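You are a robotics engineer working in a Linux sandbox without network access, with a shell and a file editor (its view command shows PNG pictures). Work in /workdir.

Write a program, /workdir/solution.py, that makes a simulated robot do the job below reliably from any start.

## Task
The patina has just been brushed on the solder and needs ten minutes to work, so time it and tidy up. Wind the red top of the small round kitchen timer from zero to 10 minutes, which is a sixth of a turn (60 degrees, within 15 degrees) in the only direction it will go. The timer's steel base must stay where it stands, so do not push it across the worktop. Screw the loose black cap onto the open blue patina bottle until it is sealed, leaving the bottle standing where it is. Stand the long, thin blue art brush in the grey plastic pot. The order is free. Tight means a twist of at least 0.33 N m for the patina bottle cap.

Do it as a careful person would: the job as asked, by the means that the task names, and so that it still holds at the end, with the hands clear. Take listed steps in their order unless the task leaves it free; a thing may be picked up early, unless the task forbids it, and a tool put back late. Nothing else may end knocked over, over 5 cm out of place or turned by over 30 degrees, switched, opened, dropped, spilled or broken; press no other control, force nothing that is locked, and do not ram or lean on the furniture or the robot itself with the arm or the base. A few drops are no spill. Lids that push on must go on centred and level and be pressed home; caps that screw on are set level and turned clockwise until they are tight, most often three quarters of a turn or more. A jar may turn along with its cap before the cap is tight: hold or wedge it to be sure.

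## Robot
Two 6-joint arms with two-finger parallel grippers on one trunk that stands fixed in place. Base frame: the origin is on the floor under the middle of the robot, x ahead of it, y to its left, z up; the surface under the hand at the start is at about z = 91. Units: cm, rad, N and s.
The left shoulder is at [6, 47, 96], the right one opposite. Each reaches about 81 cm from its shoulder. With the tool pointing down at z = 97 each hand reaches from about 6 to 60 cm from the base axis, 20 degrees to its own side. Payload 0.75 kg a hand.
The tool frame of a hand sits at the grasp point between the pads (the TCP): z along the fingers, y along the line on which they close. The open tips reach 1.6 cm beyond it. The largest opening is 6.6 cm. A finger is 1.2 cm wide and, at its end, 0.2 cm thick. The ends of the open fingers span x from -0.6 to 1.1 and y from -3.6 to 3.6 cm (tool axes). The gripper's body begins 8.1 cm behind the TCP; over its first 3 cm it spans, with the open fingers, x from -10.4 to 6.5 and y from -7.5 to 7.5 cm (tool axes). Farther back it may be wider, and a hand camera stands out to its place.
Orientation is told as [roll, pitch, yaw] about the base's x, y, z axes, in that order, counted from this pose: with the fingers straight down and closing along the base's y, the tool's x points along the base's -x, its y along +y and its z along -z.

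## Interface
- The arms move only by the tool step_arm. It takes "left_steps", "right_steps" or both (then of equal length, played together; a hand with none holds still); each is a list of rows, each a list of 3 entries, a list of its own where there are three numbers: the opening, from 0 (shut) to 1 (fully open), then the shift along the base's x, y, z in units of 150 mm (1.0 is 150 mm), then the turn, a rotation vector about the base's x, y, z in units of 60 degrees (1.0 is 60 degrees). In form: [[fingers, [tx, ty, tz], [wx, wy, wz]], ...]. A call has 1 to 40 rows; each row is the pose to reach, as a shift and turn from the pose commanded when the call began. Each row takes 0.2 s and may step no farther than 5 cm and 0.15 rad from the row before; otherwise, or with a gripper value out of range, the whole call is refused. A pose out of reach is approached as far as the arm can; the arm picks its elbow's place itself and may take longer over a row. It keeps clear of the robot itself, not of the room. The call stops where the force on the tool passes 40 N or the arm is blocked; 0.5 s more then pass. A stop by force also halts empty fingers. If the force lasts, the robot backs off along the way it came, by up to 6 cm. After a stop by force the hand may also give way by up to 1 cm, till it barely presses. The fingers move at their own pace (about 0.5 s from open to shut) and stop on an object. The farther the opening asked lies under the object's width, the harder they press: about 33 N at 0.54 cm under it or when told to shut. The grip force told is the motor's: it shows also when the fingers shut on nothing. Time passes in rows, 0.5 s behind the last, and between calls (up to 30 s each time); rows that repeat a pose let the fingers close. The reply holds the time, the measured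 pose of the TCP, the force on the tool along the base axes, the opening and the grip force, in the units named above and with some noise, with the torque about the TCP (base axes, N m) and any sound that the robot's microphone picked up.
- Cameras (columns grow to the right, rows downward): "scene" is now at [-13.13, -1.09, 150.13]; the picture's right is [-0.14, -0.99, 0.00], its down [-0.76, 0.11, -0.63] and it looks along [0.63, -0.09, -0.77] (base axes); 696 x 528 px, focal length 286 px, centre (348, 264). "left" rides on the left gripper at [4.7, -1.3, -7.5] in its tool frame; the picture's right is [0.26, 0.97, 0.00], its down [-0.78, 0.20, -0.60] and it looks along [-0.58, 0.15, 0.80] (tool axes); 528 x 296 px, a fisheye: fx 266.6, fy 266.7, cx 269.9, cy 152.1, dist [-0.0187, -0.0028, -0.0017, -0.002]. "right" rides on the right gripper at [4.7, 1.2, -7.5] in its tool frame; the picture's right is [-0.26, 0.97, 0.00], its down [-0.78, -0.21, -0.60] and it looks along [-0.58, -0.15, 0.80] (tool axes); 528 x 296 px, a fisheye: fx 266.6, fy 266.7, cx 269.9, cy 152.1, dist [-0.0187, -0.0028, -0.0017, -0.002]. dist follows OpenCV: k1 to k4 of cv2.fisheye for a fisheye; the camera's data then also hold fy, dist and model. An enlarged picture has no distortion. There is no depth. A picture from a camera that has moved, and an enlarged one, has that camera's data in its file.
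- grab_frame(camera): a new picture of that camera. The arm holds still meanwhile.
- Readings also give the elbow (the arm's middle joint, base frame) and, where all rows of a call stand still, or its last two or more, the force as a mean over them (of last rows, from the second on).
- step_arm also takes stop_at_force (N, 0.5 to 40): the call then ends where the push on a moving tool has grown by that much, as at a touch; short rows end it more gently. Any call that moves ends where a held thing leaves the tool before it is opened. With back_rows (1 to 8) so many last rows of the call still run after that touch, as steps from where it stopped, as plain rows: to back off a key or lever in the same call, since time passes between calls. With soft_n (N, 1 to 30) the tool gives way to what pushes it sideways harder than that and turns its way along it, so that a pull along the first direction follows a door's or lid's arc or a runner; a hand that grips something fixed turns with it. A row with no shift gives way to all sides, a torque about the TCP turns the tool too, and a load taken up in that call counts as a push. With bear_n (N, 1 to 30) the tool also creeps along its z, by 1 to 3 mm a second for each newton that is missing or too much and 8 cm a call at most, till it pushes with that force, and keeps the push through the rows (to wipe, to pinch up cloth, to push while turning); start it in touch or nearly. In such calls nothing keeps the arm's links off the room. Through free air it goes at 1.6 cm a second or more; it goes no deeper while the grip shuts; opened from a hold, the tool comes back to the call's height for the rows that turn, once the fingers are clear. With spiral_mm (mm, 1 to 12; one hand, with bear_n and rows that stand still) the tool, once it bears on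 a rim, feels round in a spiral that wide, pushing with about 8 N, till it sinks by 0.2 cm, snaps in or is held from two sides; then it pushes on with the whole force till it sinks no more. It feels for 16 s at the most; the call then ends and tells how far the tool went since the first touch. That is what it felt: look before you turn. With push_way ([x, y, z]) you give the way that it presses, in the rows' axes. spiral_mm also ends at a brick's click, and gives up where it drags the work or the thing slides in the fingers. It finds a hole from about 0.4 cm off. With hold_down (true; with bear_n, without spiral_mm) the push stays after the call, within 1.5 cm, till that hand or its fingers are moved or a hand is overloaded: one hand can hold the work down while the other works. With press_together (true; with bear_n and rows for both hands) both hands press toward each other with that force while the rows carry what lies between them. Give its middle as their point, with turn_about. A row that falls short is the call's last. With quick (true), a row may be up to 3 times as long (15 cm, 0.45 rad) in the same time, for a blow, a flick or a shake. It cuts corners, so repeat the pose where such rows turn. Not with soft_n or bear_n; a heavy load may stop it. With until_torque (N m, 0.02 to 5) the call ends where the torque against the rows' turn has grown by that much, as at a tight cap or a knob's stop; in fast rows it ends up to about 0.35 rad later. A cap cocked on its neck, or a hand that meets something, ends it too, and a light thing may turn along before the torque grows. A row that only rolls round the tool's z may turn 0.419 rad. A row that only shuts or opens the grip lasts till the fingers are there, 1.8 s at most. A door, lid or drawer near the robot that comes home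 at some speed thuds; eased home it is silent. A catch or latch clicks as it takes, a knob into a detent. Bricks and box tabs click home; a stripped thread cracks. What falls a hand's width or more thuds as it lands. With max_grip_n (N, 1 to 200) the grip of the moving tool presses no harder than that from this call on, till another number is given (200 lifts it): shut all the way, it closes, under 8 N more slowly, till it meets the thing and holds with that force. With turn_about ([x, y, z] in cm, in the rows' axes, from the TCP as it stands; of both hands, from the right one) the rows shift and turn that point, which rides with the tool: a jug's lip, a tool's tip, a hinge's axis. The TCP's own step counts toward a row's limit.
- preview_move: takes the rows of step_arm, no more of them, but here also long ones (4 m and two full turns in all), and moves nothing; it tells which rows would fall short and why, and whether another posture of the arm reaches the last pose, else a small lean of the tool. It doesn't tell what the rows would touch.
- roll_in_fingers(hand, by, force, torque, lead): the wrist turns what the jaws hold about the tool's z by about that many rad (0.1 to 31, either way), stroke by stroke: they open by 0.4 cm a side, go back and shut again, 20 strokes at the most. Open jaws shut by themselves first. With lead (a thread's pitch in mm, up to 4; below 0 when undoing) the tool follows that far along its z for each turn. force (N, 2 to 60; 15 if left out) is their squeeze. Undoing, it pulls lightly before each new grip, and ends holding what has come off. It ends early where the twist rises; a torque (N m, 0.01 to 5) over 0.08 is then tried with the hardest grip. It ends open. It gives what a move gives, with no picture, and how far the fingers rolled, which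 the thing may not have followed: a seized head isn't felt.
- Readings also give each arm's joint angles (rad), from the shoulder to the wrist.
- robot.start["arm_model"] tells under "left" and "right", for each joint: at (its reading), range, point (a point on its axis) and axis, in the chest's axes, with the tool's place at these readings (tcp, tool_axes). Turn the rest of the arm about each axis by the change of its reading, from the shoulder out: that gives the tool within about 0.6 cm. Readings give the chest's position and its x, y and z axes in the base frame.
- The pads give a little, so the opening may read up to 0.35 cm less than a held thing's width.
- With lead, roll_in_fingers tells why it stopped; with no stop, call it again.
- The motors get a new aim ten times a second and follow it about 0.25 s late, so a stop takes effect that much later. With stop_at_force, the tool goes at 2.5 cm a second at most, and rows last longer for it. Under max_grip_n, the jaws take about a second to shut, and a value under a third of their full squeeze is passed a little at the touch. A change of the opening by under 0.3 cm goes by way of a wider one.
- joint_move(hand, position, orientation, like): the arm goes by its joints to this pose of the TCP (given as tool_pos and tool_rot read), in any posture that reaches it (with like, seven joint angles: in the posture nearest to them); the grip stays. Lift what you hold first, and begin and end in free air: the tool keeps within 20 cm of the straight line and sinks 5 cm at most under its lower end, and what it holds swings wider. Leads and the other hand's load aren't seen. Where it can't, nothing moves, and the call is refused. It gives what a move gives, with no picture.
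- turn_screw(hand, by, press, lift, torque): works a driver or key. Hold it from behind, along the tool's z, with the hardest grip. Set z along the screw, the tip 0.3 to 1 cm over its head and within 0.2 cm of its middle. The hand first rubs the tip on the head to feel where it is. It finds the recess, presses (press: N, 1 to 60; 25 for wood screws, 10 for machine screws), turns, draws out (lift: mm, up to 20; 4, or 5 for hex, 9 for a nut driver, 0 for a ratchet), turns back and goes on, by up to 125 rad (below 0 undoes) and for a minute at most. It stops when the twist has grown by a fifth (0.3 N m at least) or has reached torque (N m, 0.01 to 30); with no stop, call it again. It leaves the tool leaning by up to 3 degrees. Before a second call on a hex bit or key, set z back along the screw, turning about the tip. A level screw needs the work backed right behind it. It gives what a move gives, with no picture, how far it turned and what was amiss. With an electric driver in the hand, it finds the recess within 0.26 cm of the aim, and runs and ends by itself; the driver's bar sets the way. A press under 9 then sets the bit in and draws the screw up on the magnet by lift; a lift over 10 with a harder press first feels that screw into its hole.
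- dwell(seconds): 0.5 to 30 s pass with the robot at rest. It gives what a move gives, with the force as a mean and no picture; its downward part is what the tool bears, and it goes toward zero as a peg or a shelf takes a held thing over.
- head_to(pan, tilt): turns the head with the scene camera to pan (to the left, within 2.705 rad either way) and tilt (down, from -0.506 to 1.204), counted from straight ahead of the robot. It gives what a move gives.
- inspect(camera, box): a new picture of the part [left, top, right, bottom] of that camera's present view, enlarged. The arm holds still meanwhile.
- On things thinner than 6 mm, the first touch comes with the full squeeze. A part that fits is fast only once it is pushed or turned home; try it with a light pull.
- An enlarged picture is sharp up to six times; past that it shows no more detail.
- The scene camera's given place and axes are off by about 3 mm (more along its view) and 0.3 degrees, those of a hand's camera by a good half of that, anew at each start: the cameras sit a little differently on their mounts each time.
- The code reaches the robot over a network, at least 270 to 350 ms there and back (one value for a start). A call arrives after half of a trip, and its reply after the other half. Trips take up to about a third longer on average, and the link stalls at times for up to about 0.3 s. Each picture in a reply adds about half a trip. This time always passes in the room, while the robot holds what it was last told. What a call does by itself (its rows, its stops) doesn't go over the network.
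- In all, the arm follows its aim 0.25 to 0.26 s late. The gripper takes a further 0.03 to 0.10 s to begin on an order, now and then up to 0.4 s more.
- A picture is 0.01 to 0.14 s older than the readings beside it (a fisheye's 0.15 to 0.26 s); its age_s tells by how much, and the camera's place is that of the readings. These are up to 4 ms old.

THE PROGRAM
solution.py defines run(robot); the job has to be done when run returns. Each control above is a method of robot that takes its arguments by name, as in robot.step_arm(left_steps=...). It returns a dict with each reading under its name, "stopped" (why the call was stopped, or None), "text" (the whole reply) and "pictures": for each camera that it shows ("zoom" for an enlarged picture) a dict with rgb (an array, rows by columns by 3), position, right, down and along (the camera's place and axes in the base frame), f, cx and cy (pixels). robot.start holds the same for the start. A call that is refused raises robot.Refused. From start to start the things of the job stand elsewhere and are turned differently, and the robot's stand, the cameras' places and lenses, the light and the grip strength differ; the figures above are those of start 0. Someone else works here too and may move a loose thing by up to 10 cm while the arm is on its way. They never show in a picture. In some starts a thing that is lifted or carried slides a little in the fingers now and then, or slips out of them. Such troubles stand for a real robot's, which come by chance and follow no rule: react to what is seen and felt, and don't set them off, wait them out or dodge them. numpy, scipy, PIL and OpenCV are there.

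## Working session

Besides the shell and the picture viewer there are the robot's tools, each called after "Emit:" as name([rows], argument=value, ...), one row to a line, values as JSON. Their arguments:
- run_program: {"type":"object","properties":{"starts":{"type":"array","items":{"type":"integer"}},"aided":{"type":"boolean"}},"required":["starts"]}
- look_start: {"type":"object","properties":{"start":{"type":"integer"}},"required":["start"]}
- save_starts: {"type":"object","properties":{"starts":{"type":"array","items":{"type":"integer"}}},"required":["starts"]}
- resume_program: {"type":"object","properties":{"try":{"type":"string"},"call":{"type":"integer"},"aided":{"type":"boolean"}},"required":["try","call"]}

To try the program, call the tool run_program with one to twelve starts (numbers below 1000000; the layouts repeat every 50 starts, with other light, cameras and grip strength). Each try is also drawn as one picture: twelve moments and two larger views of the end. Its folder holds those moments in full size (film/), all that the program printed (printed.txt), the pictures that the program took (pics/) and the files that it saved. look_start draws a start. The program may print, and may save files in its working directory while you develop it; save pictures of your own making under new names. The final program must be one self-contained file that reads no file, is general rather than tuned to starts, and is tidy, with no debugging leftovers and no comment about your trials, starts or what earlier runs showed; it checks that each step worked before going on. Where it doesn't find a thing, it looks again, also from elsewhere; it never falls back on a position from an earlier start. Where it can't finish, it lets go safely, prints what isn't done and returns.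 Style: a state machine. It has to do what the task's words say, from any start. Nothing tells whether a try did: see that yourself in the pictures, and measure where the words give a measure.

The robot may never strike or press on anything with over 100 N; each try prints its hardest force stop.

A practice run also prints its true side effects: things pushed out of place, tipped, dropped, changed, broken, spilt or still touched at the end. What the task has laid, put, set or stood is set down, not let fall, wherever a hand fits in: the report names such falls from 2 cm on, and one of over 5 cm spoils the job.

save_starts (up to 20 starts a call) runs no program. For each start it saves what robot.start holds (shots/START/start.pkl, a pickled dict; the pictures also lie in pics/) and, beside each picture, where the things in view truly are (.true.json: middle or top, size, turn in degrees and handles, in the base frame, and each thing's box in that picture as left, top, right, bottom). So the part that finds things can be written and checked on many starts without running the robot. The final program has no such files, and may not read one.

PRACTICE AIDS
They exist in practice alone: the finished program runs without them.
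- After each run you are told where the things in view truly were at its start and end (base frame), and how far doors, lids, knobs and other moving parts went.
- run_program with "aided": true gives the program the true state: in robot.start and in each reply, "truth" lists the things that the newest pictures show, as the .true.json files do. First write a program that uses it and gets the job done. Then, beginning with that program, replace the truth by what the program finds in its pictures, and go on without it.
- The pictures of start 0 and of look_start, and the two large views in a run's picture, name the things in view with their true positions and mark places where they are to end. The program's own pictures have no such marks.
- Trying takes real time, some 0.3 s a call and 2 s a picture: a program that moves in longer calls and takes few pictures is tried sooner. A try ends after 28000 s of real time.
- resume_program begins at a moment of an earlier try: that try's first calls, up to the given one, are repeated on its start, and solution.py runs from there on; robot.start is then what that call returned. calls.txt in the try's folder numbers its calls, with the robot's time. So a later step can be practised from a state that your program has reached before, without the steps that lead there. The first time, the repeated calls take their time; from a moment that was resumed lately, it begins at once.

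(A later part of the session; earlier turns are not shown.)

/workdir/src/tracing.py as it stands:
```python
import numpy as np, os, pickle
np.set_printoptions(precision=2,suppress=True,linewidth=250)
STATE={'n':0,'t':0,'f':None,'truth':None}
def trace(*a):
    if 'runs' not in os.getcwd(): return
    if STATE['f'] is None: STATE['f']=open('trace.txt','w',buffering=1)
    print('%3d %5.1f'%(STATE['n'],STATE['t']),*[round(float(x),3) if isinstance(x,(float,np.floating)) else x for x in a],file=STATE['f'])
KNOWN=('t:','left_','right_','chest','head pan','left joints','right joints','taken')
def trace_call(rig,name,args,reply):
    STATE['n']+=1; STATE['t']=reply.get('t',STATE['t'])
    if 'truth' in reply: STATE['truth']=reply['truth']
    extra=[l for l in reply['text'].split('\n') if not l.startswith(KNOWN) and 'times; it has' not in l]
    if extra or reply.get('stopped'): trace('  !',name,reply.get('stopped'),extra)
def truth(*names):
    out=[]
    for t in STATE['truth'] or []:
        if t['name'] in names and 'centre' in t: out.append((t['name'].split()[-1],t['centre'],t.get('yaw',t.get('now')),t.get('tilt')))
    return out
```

```bash
cd /workdir; cat $(ls -d runs/*/ | tail -1)trace.txt | grep -v ' look ' | cut -c1-330
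```

```text
 13  15.1    glide right [ 0 -5  0 -2  2 -1] [ 1  1 -1 -1 -1 -1] [-0.05 -0.14  0.21]
 15  19.8    glide right [  0   4 -14   1   6   1] [ 1  1  1 -1 -1  1] [0.18 0.21 0.28]
 16  19.8 cap [ 35.93 -24.84] (array([ 35.98, -24.84]), 0.8333333333333334)
 17  22.7    glide right [ 0 -1 -1  0  1 -1] [ 1  1  1 -1 -1 -1] [-0.02  0.02  0.09]
 18  25.2    glide right [-1 -1 -2  0  3 -2] [ 0  1  1 -1 -1  1] [0.03 0.   0.05]
 20  27.8    glide right [ 1 -2  4 -2 -3  3] [ 0  1  1  1 -1 -1] [-0.04 -0.01 -0.05]
 21  27.8 before [ 36.1  -24.71  92.8 ] [-0.07 -0.1  33.69] w 5.32 [-1.1  0.8 -0.9] [-0.21  0.18  0.01] [('bottle', [30.4, -15.2, 98.4], 90.0, 0), ('cap', [37.0, -25.0, 91.8], -90.0, 0)]
 21  27.8 H [ 0.22 -0.01  1.8 ]
 22  27.8 held [ 0.17 -0.08  1.92] [-0.07  0.96 -0.1 ] 1.0
 24  30.2 gripped [ 36.13 -24.66  92.8 ] [ 0.04 -0.28 33.68] w 2.95 [-2.3 -1.   0. ] [-0.18  0.1  -0.01] [('bottle', [30.4, -15.2, 98.4], 90.0, 0), ('cap', [36.9, -24.9, 91.9], -90.0, 0)]
 26  30.2 held [0.14 0.06 1.89] [-0.07  0.96 -0.1 ] 0.903
 27  35.2    glide right [-2 -7 10 -1 -3 -2] [-1  1 -1  1  1 -1] [-0.07 -0.2   0.01]
 29  35.2 lifted [ 35.77 -24.98 111.8 ] [-0.1  -0.41 35.23] w 2.92 [-4.8 -3.9 -5.2] [ 0.15 -0.12  0.01] [('bottle', [30.4, -15.2, 98.4], 90.0, 0), ('cap', [36.6, -25.2, 111.1], -89.0, 0)]
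 30  35.2 held [0.1  0.05 1.91] [-0.07  0.1  -0.1 ] 0.914
 31  39.8    glide right [-1  5 -8 -3 -2  1] [ 1  1 -1 -1  1 -1] [0.2  0.11 0.01]
 33  43.2    glide right [ 1  2  1 -2 -6  0] [ 1 -1  1  1 -1  1] [ 0.05  0.1  -0.14]
 35  43.2 held [0.12 0.06 1.88] [0. 0. 0.] 0.925
 35  43.2 bottle [ 29.45 -15.16] (array([ 29.46, -15.17]), 0.4427083333333333)
 36  46.6    glide right [ 0  0  4 -1 -5 -3] [ 0 -1  1  1 -1 -1] [-0.03  0.05 -0.09]
 37  48.5    glide right [ 0  0 -3 -2 -1 -1] [ 0  0 -1  0  1  1] [0.11 0.01 0.11]
 38  50.3    glide right [ 0  0 -1 -2  2 -1] [0 0 1 1 1 0] [ 0.03 -0.07  0.02]
 39  52.2    glide right [ 0  0  3 -1 -3 -1] [ 0  0  1  1 -1  0] [ 0.02  0.   -0.06]
 40  54.2    glide right [ 0  0 -1 -1 -3 -1] [ 0  0 -1  0  1  0] [0.07 0.05 0.04]
 41  56.2    glide right [ 0 -2  3 -1  4 -1] [0 0 1 0 1 0] [-0.06 -0.1  -0.02]
 42  56.2 over [ 29.47 -15.17 108.04] [ 0.08  0.2  82.2 ] w 2.92 [-0.7 -0.6 -1.5] [-0.22  0.15  0.01] [('bottle', [30.4, -15.2, 98.4], 90.0, 0), ('cap', [30.3, -15.4, 107.3], -42.0, 0)]
 43  59.2    glide right [ 0  1 -3 -1  0  1] [ 0  0  1  0 -1  1] [0.04 0.07 0.06]
 44  59.2 down 14.5 [ 29.57 -15.   107.47] [-0.03 -0.2  82.07] w 2.92 [ 7.  11.   6.9] [-0.31  0.18 -0.05] [('bottle', [30.4, -15.2, 98.4], 90.0, 0), ('cap', [30.4, -15.3, 106.7], -42.0, 0)]
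 45  62.0    glide right [ 0  2 -1 -1  0  1] [ 0 -1  1  1 -1  0] [ 0.06  0.01 -0.01]
 46  62.0 down 14.1 [ 29.59 -15.06 107.  ] [-0.03 -0.03 82.08] w 2.92 [ 2.   2.3 -0.2] [ 0.09  0.02 -0.01] [('bottle', [30.4, -15.2, 98.4], 90.0, 0), ('cap', [30.4, -15.4, 106.2], -42.0, 0)]
 47  64.6    glide right [ 0 -2  4 -1  2  0] [ 0 -1  1  0 -1  0] [-0.05 -0.1   0.04]
 48  64.6 down 13.7 [ 29.48 -15.17 106.65] [-0.03  0.08 82.2 ] w 2.92 [-7.6 -8.1 -9.9] [ 0.21 -0.29 -0.01] [('bottle', [30.3, -15.4, 98.4], 90.0, 0), ('cap', [30.3, -15.5, 105.9], -42.0, 0)]
 49  67.3    glide right [ 1  2 -2 -2 -1  0] [-1  1 -1  0 -1  1] [0.04 0.04 0.02]
 50  67.3 turn 1 [ 29.6  -15.08 106.55] [-0.07 -0.03 54.72] w 2.92 [4.1 5.2 4.1] [ 0.21 -0.07  0.07] [('bottle', [30.3, -15.3, 98.4], 90.0, 0), ('cap', [30.4, -15.4, 105.7], -70.0, 0)]
 51  70.1    glide right [ 0  0  3  5 -1  1] [-1 -1  1  1 -1  1] [-0.05  0.06 -0.08]
 52  70.1 turn 2 [ 29.52 -15.11 106.43] [ 0.3   0.1  27.27] w 2.92 [1.8 4.3 1. ] [ 0.33 -0.09  0.05] [('bottle', [30.1, -15.5, 98.4], 65.0, 1), ('cap', [30.2, -15.5, 105.7], -97.0, 1)]
 53  73.0    glide right [ 1  2  0 -1  0  0] [ 0 -1  0 -1  1  1] [-0.01  0.05 -0.06]
 54  73.0 turn 3 [ 29.55 -15.17 106.43] [-0.01 -0.04 -0.1 ] w 2.92 [2.7 2.  1.5] [ 0.01 -0.13  0.05] [('bottle', [30.3, -15.4, 98.4], 38.0, 0), ('cap', [30.3, -15.4, 105.7], -125.0, 0)]
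 55  75.9    glide right [ 1 -2  4  1 -3 -2] [ 0 -1  1  0 -1  1] [-0.01 -0.02 -0.05]
 56  75.9 turn 4 [ 29.51 -15.28 106.42] [  0.09   0.03 -27.63] w 2.92 [-2.9 -3.1 -3.5] [ 0.18 -0.23  0.03] [('bottle', [30.3, -15.5, 98.4], 17.0, 0), ('cap', [30.3, -15.5, 105.6], -152.0, 0)]
 57  78.6    glide right [-2 -1  1  1  2 -3] [ 0  0  0 -1  1  1] [-0.02 -0.09 -0.03]
 58  78.6 turn 5 [ 29.45 -15.37 106.42] [ -0.25  -0.08 -55.17] w 2.92 [-4.6 -6.8 -6.4] [ 0.29 -0.25  0.05] [('bottle', [30.2, -15.6, 98.4], -8.0, 0), ('cap', [30.2, -15.6, 105.7], -180.0, 0)]
 59  81.5    glide right [-1  0  1 -1 -3 -6] [ 1  0  1 -1 -1  1] [ 0.09 -0.01 -0.02]
 60  81.5 turn 6 [ 29.51 -15.29 106.41] [  0.04  -0.02 -82.51] w 2.92 [5.  4.7 4.1] [ 0.21 -0.06  0.04] [('bottle', [30.3, -15.5, 98.4], -27.0, 0), ('cap', [30.3, -15.5, 105.6], 153.0, 0)]
 61  84.2    glide right [ 0  0  0 -1  0 -3] [1 0 1 0 1 1] [ 0.03  0.02 -0.  ]
 62  84.2 turn 7 [ 29.4  -15.23 106.41] [   0.02   -0.03 -110.16] w 2.92 [4.1 6.8 5.8] [-0.18  0.03 -0.01] [('bottle', [30.2, -15.5, 98.4], -52.0, 0), ('cap', [30.2, -15.5, 105.6], 125.0, 0)]
 64 136.1   ! roll_in_fingers None ['fingers rolled: 6.004', 'strokes: 5']
 65 136.1 roll [ 29.39 -15.75 106.31] [  -0.3     0.05 -101.79] w 4.48 [1.6 2.  1.9] [-0.13 -0.01  0.01] [('bottle', [30.5, -16.2, 98.4], 27.0, 0), ('cap', [30.5, -16.2, 105.6], 143.0, 0)]
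 66 174.6   ! roll_in_fingers the arm has no room for the strokes ['fingers rolled: 2.147', 'strokes: 5', 'stopped: the arm has no room for the strokes']
 67 174.6 roll [ 29.43 -15.62 106.35] [  -0.58    0.69 -102.63] w 2.94 [ 8.5 12.  11.8] [-0.12  0.35  0.02] [('bottle', [30.1, -15.4, 98.4], -86.0, 2), ('cap', [30.3, -15.5, 105.6], 20.0, 2)]
```

```bash
cd /workdir && ls -la . src dev runs && cat src/geo.py
```

```text
.:
total 36
drwxr-xr-x  8 agent agent 4096 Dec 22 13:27 .
drwxr-xr-x 22 root  root  4096 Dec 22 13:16 ..
drwxr-xr-x  3 agent agent 4096 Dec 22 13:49 dev
drwxr-xr-x  2 agent agent 4096 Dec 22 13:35 pics
drwxr-xr-x 20 agent agent 4096 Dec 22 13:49 runs
drwxr-xr-x 42 agent agent 4096 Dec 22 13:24 shots
-rw-r--r--  1 agent agent 2604 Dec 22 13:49 solution.py
drwxr-xr-x  3 agent agent 4096 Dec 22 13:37 src
drwxr-xr-x  3 agent agent 4096 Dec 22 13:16 start0

dev:
total 68
drwxr-xr-x 3 agent agent 4096 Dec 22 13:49 .
drwxr-xr-x 8 agent agent 4096 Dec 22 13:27 ..
drwxr-xr-x 2 agent agent 4096 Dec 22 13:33 __pycache__
-rw-r--r-- 1 agent agent 3079 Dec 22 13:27 exp1.py
-rw-r--r-- 1 agent agent 1265 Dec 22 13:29 exp2.py
-rw-r--r-- 1 agent agent 1902 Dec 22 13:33 exp3.py
-rw-r--r-- 1 agent agent 2077 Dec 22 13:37 exp4.py
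-rw-r--r-- 1 agent agent 2091 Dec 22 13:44 exp5.py
-rw-r--r-- 1 agent agent 2604 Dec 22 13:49 exp6.py
-rw-r--r-- 1 agent agent  760 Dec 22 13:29 layouts.py
-rw-r--r-- 1 agent agent  608 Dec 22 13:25 mont.py
-rw-r--r-- 1 agent agent  471 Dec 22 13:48 t.py
-rw-r--r-- 1 agent agent 2042 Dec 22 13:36 t_cal.py
-rw-r--r-- 1 agent agent  675 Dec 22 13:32 t_loc.py
-rw-r--r-- 1 agent agent 1573 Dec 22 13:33 t_prof.py
-rw-r--r-- 1 agent agent  937 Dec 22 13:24 tab.py
-rw-r--r-- 1 agent agent 1285 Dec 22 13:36 util.py

runs:
total 80
drwxr-xr-x 20 agent agent 4096 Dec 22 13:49 .
drwxr-xr-x  8 agent agent 4096 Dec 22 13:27 ..
drwxr-xr-x  3 agent agent 4096 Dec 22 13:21 002_start1
drwxr-xr-x  4 agent agent 4096 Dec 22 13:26 004_start0
drwxr-xr-x  4 agent agent 4096 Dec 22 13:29 005_start0
drwxr-xr-x  4 agent agent 4096 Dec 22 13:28 005_start50
drwxr-xr-x  4 agent agent 4096 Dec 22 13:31 006_start1
drwxr-xr-x  4 agent agent 4096 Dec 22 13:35 007_start101
drwxr-xr-x  4 agent agent 4096 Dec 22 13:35 007_start105
drwxr-xr-x  4 agent agent 4096 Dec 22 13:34 007_start107
drwxr-xr-x  4 agent agent 4096 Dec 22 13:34 007_start112
drwxr-xr-x  4 agent agent 4096 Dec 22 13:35 007_start117
drwxr-xr-x  4 agent agent 4096 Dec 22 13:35 007_start122
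drwxr-xr-x  4 agent agent 4096 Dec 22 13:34 007_start126
drwxr-xr-x  4 agent agent 4096 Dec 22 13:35 007_start134
drwxr-xr-x  4 agent agent 4096 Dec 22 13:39 008_start1
drwxr-xr-x  4 agent agent 4096 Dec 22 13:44 009_start13
drwxr-xr-x  4 agent agent 4096 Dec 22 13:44 009_start5
drwxr-xr-x  4 agent agent 4096 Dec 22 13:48 010_start13
drwxr-xr-x  4 agent agent 4096 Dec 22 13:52 011_start1

src:
total 48
drwxr-xr-x 3 agent agent 4096 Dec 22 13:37 .
drwxr-xr-x 8 agent agent 4096 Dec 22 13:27 ..
drwxr-xr-x 2 agent agent 4096 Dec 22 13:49 __pycache__
-rw-r--r-- 1 agent agent 7561 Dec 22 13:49 arm.py
-rw-r--r-- 1 agent agent 7263 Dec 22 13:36 cam.py
-rw-r--r-- 1 agent agent 4429 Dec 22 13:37 geo.py
-rw-r--r-- 1 agent agent 6933 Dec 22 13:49 things.py
-rw-r--r-- 1 agent agent 1040 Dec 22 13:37 tracing.py
import cv2
import numpy as np
from scipy.optimize import least_squares
from scipy.spatial.transform import Rotation

# ---------------------------------------------------------------- geometry

TABLE_Z = 91.0
EX, EY, EZ = np.eye(3)
DOWN = np.diag([-1.0, 1.0, -1.0])
SIDE = {"left": 1.0, "right": -1.0}
OTHER = {"left": "right", "right": "left"}
FULL_OPENING = 6.6

UPPER_ARM, FOREARM, HAND_LENGTH = 30.585, 30.0, 19.973
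UPPER_ARM_ELEVATION = 1.3749
JOINT_LOW = np.array([-3.054, -1.815, 0.035, -3.054, -1.832, -3.054])
JOINT_HIGH = np.array([3.054, 1.221, 3.106, 3.054, 2.199, 3.054])


def turn(vector):
    return Rotation.from_rotvec(np.asarray(vector, float)).as_matrix()


def rotvec(matrix):
    return Rotation.from_matrix(matrix).as_rotvec()


def unit(vector):
    return np.asarray(vector, float) / np.linalg.norm(vector)


def heading(angle):
    return np.array([np.cos(angle), np.sin(angle), 0.0])


def wrap(angle):
    return (angle + np.pi) % (2 * np.pi) - np.pi


def above(xy, height):
    return np.array([xy[0], xy[1], TABLE_Z + height])


def rot_x(a):
    c, s = np.cos(a), np.sin(a)
    return np.array([[1, 0, 0], [0, c, -s], [0, s, c]])


def rot_y(a):
    c, s = np.cos(a), np.sin(a)
    return np.array([[c, 0, s], [0, 1, 0], [-s, 0, c]])


def rot_z(a):
    c, s = np.cos(a), np.sin(a)
    return np.array([[c, -s, 0], [s, c, 0], [0, 0, 1]])


def tool_axes(yaw, tilt=0.0):
    """Fingers closing level, leaning from straight down by tilt toward the heading yaw."""
    return rot_z(yaw) @ rot_y(-tilt) @ DOWN


class Pose:
    """A rigid transform: position p and axes R."""

    def __init__(self, p, R):
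        self.p, self.R = np.array(p, float), np.array(R, float)

    def __matmul__(self, other):
        return Pose(self.p + self.R @ other.p, self.R @ other.R)

    def __call__(self, points):
        return np.asarray(points, float) @ self.R.T + self.p

    def inv(self):
        return Pose(-self.R.T @ self.p, self.R.T)

    def shifted(self, vector):
        return Pose(self.p + vector, self.R)

    def toward(self, other, share):
        return Pose(self.p + share * (other.p - self.p),
                    turn(share * rotvec(other.R @ self.R.T)) @ self.R)

    def gap(self, other):
        return np.linalg.norm(other.p - self.p), np.linalg.norm(rotvec(other.R @ self.R.T))


CAMERA_MOUNT = {"left": Pose([4.71, -1.245, -7.6], turn([-0.5436, -0.4184, 1.2640])),
                "right": Pose([4.71, 1.245, -7.6], turn([-0.4480, -0.5821, 1.7592]))}
FLANGE = rot_y(-np.pi / 2) @ DOWN


def shoulder(hand):
    return np.array([6.0, 47.0 * SIDE[hand], 96.0])


def bearing(hand, point):
    """Heading from the hand's shoulder to a point."""
    origin = shoulder(hand)
    return np.arctan2(point[1] - origin[1], point[0] - origin[0])


def arm_points(hand, q):
    """Elbow, wrist and tool pose at the joint angles q."""
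    s = -SIDE[hand]
    waist = rot_z(s * q[0])
    elbow = shoulder(hand) + UPPER_ARM * (waist @ rot_y(q[1] - UPPER_ARM_ELEVATION))[:, 0]
    forearm = waist @ rot_y(q[1] + q[2] - np.pi / 2)
    wrist = elbow + FOREARM * forearm[:, 0]
    axes = forearm @ rot_x(s * q[3]) @ rot_y(q[4]) @ rot_x(s * q[5]) @ FLANGE
    return elbow, wrist, Pose(wrist + HAND_LENGTH * axes[:, 2], axes)


def postures(hand, pose):
    """The two sets of joint angles (wrist flipped or not) for a pose; none if it is too far."""
    s = -SIDE[hand]
    w = pose.p - HAND_LENGTH * pose.R[:, 2] - shoulder(hand)
    reach = np.linalg.norm(w)
    if not 5.0 < reach < UPPER_ARM + FOREARM:
        return []
    azimuth = np.arctan2(w[1], w[0])
    elevation = np.arcsin(w[2] / reach)
    at_shoulder = np.arccos((UPPER_ARM ** 2 + reach ** 2 - FOREARM ** 2) / (2 * UPPER_ARM * reach))
    at_wrist = np.arccos((FOREARM ** 2 + reach ** 2 - UPPER_ARM ** 2) / (2 * FOREARM * reach))
    q1 = UPPER_ARM_ELEVATION - elevation - at_shoulder
    q2 = np.pi / 2 - q1 - elevation + at_wrist
    m = (rot_z(azimuth) @ rot_y(at_wrist - elevation)).T @ pose.R @ FLANGE.T
    bend = np.arccos(np.clip(m[0, 0], -1, 1))
    roll, spin = np.arctan2(m[1, 0], -m[2, 0]), np.arctan2(m[0, 1], m[0, 2])
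    return [np.array([s * azimuth, q1, q2, s * roll, bend, s * spin]),
            np.array([s * azimuth, q1, q2, s * wrap(roll + np.pi), -bend, s * wrap(spin + np.pi)])]


def joint_margin(q):
    return min(np.min(q - JOINT_LOW), np.min(JOINT_HIGH - q))

from tracing import trace, trace_call  # DEV
```

```bash
cd /workdir && cat src/cam.py src/things.py
```

```text
from geo import *  # DEV

# ---------------------------------------------------------------- cameras


class View:
    """A picture with the model of its camera (pinhole or fisheye)."""

    def __init__(self, picture):
        self.rgb = np.ascontiguousarray(picture["rgb"], dtype=np.uint8)
        axes = np.column_stack([picture["right"], picture["down"], picture["along"]])
        self.pose = Pose(picture["position"], turn(rotvec(axes)))
        self.focal = np.array([picture["f"], picture.get("fy", picture["f"])], float)
        self.centre = np.array([picture["cx"], picture["cy"]], float) - 0.5
        self.dist = picture["dist"] if picture.get("model") == "fisheye" else None
        self.size = np.array(self.rgb.shape[1::-1])
        self.hues = None

    def bend(self, theta):
        return theta * (1 + sum(k * theta ** (2 * i + 2) for i, k in enumerate(self.dist)))

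    def project(self, points):
        local = (np.asarray(points, float) - self.pose.p) @ self.pose.R
        if self.dist is None:
            return local[..., :2] / np.maximum(local[..., 2:], 1e-3) * self.focal + self.centre
        radius = np.linalg.norm(local[..., :2], axis=-1, keepdims=True) + 1e-9
        theta = np.minimum(np.arctan2(radius, local[..., 2:]), 1.45)
        return local[..., :2] / radius * self.bend(theta) * self.focal + self.centre

    def rays(self, pixels):
        """Unit directions, in the base frame, through the pixels."""
        flat = (np.asarray(pixels, float) - self.centre) / self.focal
        if self.dist is not None:
            radius = np.linalg.norm(flat, axis=-1, keepdims=True) + 1e-9
            table = np.linspace(0, 1.4, 1400)
            flat = flat / radius * np.tan(np.interp(radius, self.bend(table), table))
        local = np.concatenate([flat, np.ones_like(flat[..., :1])], axis=-1)
        return local / np.linalg.norm(local, axis=-1, keepdims=True) @ self.pose.R.T

    def on_plane(self, pixels, height=0.0):
        """Where the pixels' rays meet the level that lies this high over the worktop."""
        rays = self.rays(pixels)
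        return self.pose.p + rays * (TABLE_Z + height - self.pose.p[2]) / np.minimum(rays[..., 2:], -1e-3)

    def shows(self, pixels, border=2):
        return np.all((pixels >= border) & (pixels < self.size - 1 - border), axis=-1)


def sample(image, pixels):
    pixels = np.asarray(pixels, np.float32)
    return cv2.remap(image, pixels[..., 0], pixels[..., 1], cv2.INTER_LINEAR,
                     borderMode=cv2.BORDER_REPLICATE)


def speckle(gray):
    """The grain of a picture, free of its lighting."""
    gray = np.log(gray + 20.0)
    return cv2.GaussianBlur(gray, (0, 0), 0.9) - cv2.GaussianBlur(gray, (0, 0), 4.0)


class WorktopMap:
    """The worktop's speckle as the head sees it, from which a hand camera gets its true pose."""

    CELL = 0.1
    LOW = np.array([10.0, -65.0])
    SHAPE = (850, 1350)
    HALF_PATCH = 11

    def __init__(self):
        self.grain = np.zeros(self.SHAPE, np.float32)

    def points(self, cells):
        xy = self.LOW + np.asarray(cells, float) * self.CELL
        return np.concatenate([xy, np.full_like(xy[..., :1], TABLE_Z)], axis=-1)

    def flatten(self, view, low, high):
        """The view's grain laid out on the map's cells from low to high, and where it is valid."""
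        cells = np.stack(np.mgrid[low[0]:high[0], low[1]:high[1]], axis=-1)
        pixels = view.project(self.points(cells))
        gray = cv2.cvtColor(view.rgb, cv2.COLOR_RGB2GRAY).astype(np.float32)
        flat = sample(cv2.GaussianBlur(gray, (0, 0), 0.6), pixels)
        return speckle(flat), view.shows(pixels) & (cv2.blur(flat, (9, 9)) > 30)

    def add(self, view):
        grain, valid = self.flatten(view, (0, 0), self.SHAPE)
        valid = cv2.erode(valid.astype(np.uint8), np.ones((7, 7), np.uint8)) > 0
        self.grain[valid] = grain[valid]

    def matches(self, view, search):
        """Pairs of a ray in the camera's own frame and the worktop point seen along it."""
        half, pad = self.HALF_PATCH, self.HALF_PATCH + search
        height = view.pose.p[2] - TABLE_Z
        span = min(14.0 + 1.0 * height, 42.0)
        middle = (view.pose.p[:2] - self.LOW) / self.CELL
        low = np.maximum(middle - span / self.CELL, search).astype(int)
        high = np.minimum(middle + span / self.CELL, np.array(self.SHAPE) - search - 1).astype(int)
        if np.any(high - low < 4 * half):
            return np.zeros((0, 3)), np.zeros((0, 3))
        grain, valid = self.flatten(view, low, high)
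        valid = cv2.erode(valid.astype(np.uint8), np.ones((2 * half + 1,) * 2, np.uint8), borderValue=0)
        stride = max(6, int(np.sqrt(valid.sum() / 350)))
        seen, true = [], []
        for i, j in np.argwhere(valid[::stride, ::stride]) * stride:
            row, column = low + (i, j)
            score = cv2.matchTemplate(self.grain[row - pad:row + pad + 1, column - pad:column + pad + 1],
                                      grain[i - half:i + half + 1, j - half:j + half + 1],
                                      cv2.TM_CCOEFF_NORMED)
            a, b = np.unravel_index(np.argmax(score), score.shape)
            if score[a, b] > 0.55 and 0 < a < 2 * search and 0 < b < 2 * search:
                seen.append((row, column))
                true.append((row + a - search + peak_offset(*score[a - 1:a + 2, b]),
                             column + b - search + peak_offset(*score[a, b - 1:b + 2])))
        if not seen:
            return np.zeros((0, 3)), np.zeros((0, 3))
        rays = view.pose.inv()(self.points(seen))
        return rays / np.linalg.norm(rays, axis=1, keepdims=True), self.points(true)

    def locate(self, view):
        """Corrects the view's pose; tells whether enough of the worktop was recognised."""
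        guess = view.pose
        height = guess.p[2] - TABLE_Z
        for search, tolerance in ((int(25 + 1.6 * height), 0.25), (6, 0.1)):
            rays, points = self.matches(view, search)
            agree = None
            if len(rays) >= 14:
                agree = cv2.findHomography(rays[:, :2] / rays[:, 2:], points[:, :2], cv2.RANSAC,
                                           tolerance, maxIters=5000)[1]
            if agree is None or agree.sum() < 14:
                view.pose = guess
                return False
            keep = agree.ravel() > 0
            view.pose, scatter = fit_camera(view.pose, rays[keep], points[keep])
            self.info = (len(rays), int(keep.sum()), round(scatter, 4))  # DEV
        shift, angle = guess.gap(view.pose)
        if scatter > 0.004 or shift > 4.0 or angle > 0.25:
            view.pose = guess
            return False
        return True


def peak_offset(before, peak, after):
    return 0.5 * (after - before) / np.maximum(2 * peak - before - after, 1e-6)


def fit_camera(guess, rays, points):
    def posed(x):
        return Pose(guess.p + x[:3], turn(x[3:]) @ guess.R)

    def misfit(x):
        local = posed(x).inv()(points)
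        return (local / np.linalg.norm(local, axis=1, keepdims=True) - rays).ravel()

    fit = least_squares(misfit, np.zeros(6), loss="soft_l1", f_scale=0.001, x_scale=[1, 1, 1, .05, .05, .05])
    return posed(fit.x), float(np.sqrt(np.mean(fit.fun ** 2) * 3))

from cam import *  # DEV

# ---------------------------------------------------------------- finding the things


def ramp(value, low, high):
    return np.clip((value - low) / (high - low), 0.0, 1.0)


def hues(view):
    """How much each pixel has of each thing's colour, after balancing on the worktop's brown."""
    if view.hues is None:
        pixels = view.rgb[::3, ::3].reshape(-1, 3).astype(np.float32)
        r, g, b = pixels.T
        brown = (r > 1.35 * b) & (g > 0.58 * r) & (g < r) & (g > 1.15 * b) & (r > 50)
        neutral = np.float32([180, 135, 80])
        gain = neutral / (np.median(pixels[brown], axis=0) + 1) if brown.sum() > 300 else np.float32(1)
        balanced = cv2.GaussianBlur(view.rgb.astype(np.float32) * gain, (0, 0), 0.6)
        r, g, b = np.log(balanced + 15).transpose(2, 0, 1)
        view.hues = {
            "red": ramp(r - g, 0.5, 1.1) * ramp(b - g, -0.9, -0.5),
            "blue": ramp(b - r, 0.05, 0.45) * ramp(g - r, 0.0, 0.15) * ramp(b, 3.8, 4.3),
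            "grey": ramp(b - r, -0.6, -0.25) * ramp(b - r, 0.45, 0.25) * ramp(abs(r - g), 0.3, 0.18)
                    * ramp(g, 3.9, 4.3) * ramp(g, 5.55, 5.25),
            "black": ramp(np.maximum(balanced[..., 0], balanced[..., 2]), 135, 55),
            "shade": ramp(g, 5.5, 4.2),
        }
    return view.hues


class Round:
    """An upright thing of revolution: convex parts, each a colour and rings (radius, height)."""

    def __init__(self, radius, height, parts):
        self.radius, self.height, self.parts = radius, height, parts


SHAPES = {
    "timer": Round(3.1, 6.2, [("red", [(3.1, 4.85), (2.86, 5.55), (1.9, 6.2)])]),
    "cap": Round(1.55, 1.6, [("black", [(1.55, 0.1), (1.52, 1.58)])]),
    "pot": Round(3.7, 10.0, [("grey", [(2.8, 0.2), (3.68, 9.9)])]),
    "bottle": Round(2.6, 14.8, [("blue", [(2.55, 9.55), (2.52, 10.6), (1.66, 12.1)]),
                                ("blue", [(1.23, 13.22), (1.22, 14.83)]),
                                ("black", [(1.5, 13.0), (1.55, 13.13)]),
                                ("shade", [(1.09, 14.83)])]),
}


def circle(xy, radius, height, count=48):
    angles = np.arange(count) * 2 * np.pi / count
    return above(xy, height) + radius * np.column_stack([np.cos(angles), np.sin(angles), 0 * angles])


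def outline(view, points, count=48):
    """Evenly spaced points on the outline of a convex solid, and its normals in the picture."""
    pixels = view.project(points)
    order = cv2.convexHull(pixels.astype(np.float32), returnPoints=False).ravel()
    order = np.append(order, order[0])
    run = np.append(0, np.cumsum(np.linalg.norm(np.diff(pixels[order], axis=0), axis=1)))
    steps = np.arange(count) * run[-1] / count
    edge = np.column_stack([np.interp(steps, run, axis) for axis in points[order].T])
    pixels = view.project(edge)
    tangent = np.roll(pixels, -1, axis=0) - np.roll(pixels, 1, axis=0)
    normals = tangent[:, ::-1] * (1, -1)
    return edge, normals / (np.linalg.norm(normals, axis=1, keepdims=True) + 1e-9)


def edge_strength(image, pixels, normals, offsets, width):
    """How much the image drops from inside to outside at each offset along each normal."""
    def at(shift):
        return sample(image, pixels[:, None] + normals[:, None] * (offsets + shift)[None, :, None])

    return sum(at(-k * width) - at(k * width) for k in (0.35, 0.7, 1.0)) / 3


def fit_round(view, shape, xy, search=1.5):
    """Fits a shape's outline near xy. Gives its place and the share of the outline that is seen."""
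    xy = np.array(xy[:2], float)
    per_cm = view.focal[0] / np.linalg.norm(above(xy, shape.height) - view.pose.p)
    width = max(2.0, 0.12 * per_cm)
    for reach in (search, 0.25, 0.06):
        steps = np.linspace(-reach, reach, 25)
        shifts = np.stack(np.meshgrid(steps, steps), axis=-1).reshape(-1, 2)
        offsets = np.linspace(-2.5, 2.5, 121) * reach * per_cm
        scores = []
        for colour, rings in shape.parts:
            edge, normals = outline(view, np.vstack([circle(xy, *ring) for ring in rings]))
            pixels = view.project(edge)
            strength = edge_strength(hues(view)[colour], pixels, normals, offsets,
                                     max(width, reach * per_cm / 6))
            strength *= view.shows(pixels)[:, None]
            slope = np.column_stack([np.sum((view.project(edge + 0.1 * axis) - pixels) * normals, axis=1)
                                     for axis in (EX, EY)]) / 0.1
            index = np.clip(np.round(slope @ shifts.T / (offsets[1] - offsets[0])) + 60, 0, 120)
            scores.append(np.take_along_axis(strength, index.astype(int), axis=1))
        scores = np.maximum(np.vstack(scores), 0)
        best = np.argmax(scores.sum(axis=0))
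        xy = xy + shifts[best]
    return xy, float(np.mean(scores[:, best] > 0.22))


def fit_held_cap(view, guess, closing_axis):
    """Fits the pose of the cap (origin under its middle) that is held across the closing axis."""
    image = cv2.GaussianBlur(np.log(view.rgb.astype(np.float32) + 25), (0, 0), 1.0)
    angles = np.arange(72) * np.pi / 36
    spokes = np.column_stack([np.cos(angles), np.sin(angles), 0 * angles])
    sight = unit(guess(EZ) - view.pose.p)
    near = spokes @ unit((guess.R.T @ -sight) * (1, 1, 0)) > 0.6
    model = np.vstack([1.52 * spokes + 1.57 * EZ, 1.55 * spokes[near] + 0.03 * EZ])
    along = np.cross(EZ, np.vstack([spokes, spokes[near]]))
    across = np.cross(sight, closing_axis)
    per_cm = view.focal[0] / np.linalg.norm(guess(EZ) - view.pose.p)

    def moved(pose, x):
        axes = turn(closing_axis * x[3]) @ pose.R
        return Pose(pose(EZ) + x[0] * across + x[1] * closing_axis + x[2] * sight - axes[:, 2], axes)

    pose = guess
    for reach, counts in (((0.9, 0.45, 0.6, 0.0), (37, 19, 7, 1)), ((0.08, 0.06, 0.3, 0.2), (9, 7, 9, 11)),
                          ((0.03, 0.02, 0.12, 0.06), (9, 7, 9, 9))):
        shifts = np.stack(np.meshgrid(*[np.linspace(-r, r, n) for r, n in zip(reach, counts)]), -1).reshape(-1, 4)
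        pixels = view.project(pose(model))
        normals = (view.project(pose(model + 0.02 * along)) - pixels)[:, ::-1] * (1, -1)
        normals /= np.linalg.norm(normals, axis=1, keepdims=True)
        slope = np.column_stack([np.sum((view.project(moved(pose, step)(model)) - pixels) * normals, axis=1)
                                 for step in np.eye(4) * 0.02]) / 0.02
        wanted = slope @ shifts.T
        offsets = np.linspace(-1, 1, 201) * np.abs(wanted).max()
        width = max(0.045, reach[0] / 12) * per_cm
        strength = np.linalg.norm(edge_strength(image, pixels, normals, offsets, width), axis=-1)
        index = np.round(wanted / (offsets[1] - offsets[0])).astype(int) + 100
        scores = np.take_along_axis(np.sqrt(strength), index, axis=1)
        best = np.argmax(scores.sum(axis=0))
        pose = moved(pose, shifts[best])
    return pose, float(np.mean(scores[:, best] > 0.4))
```

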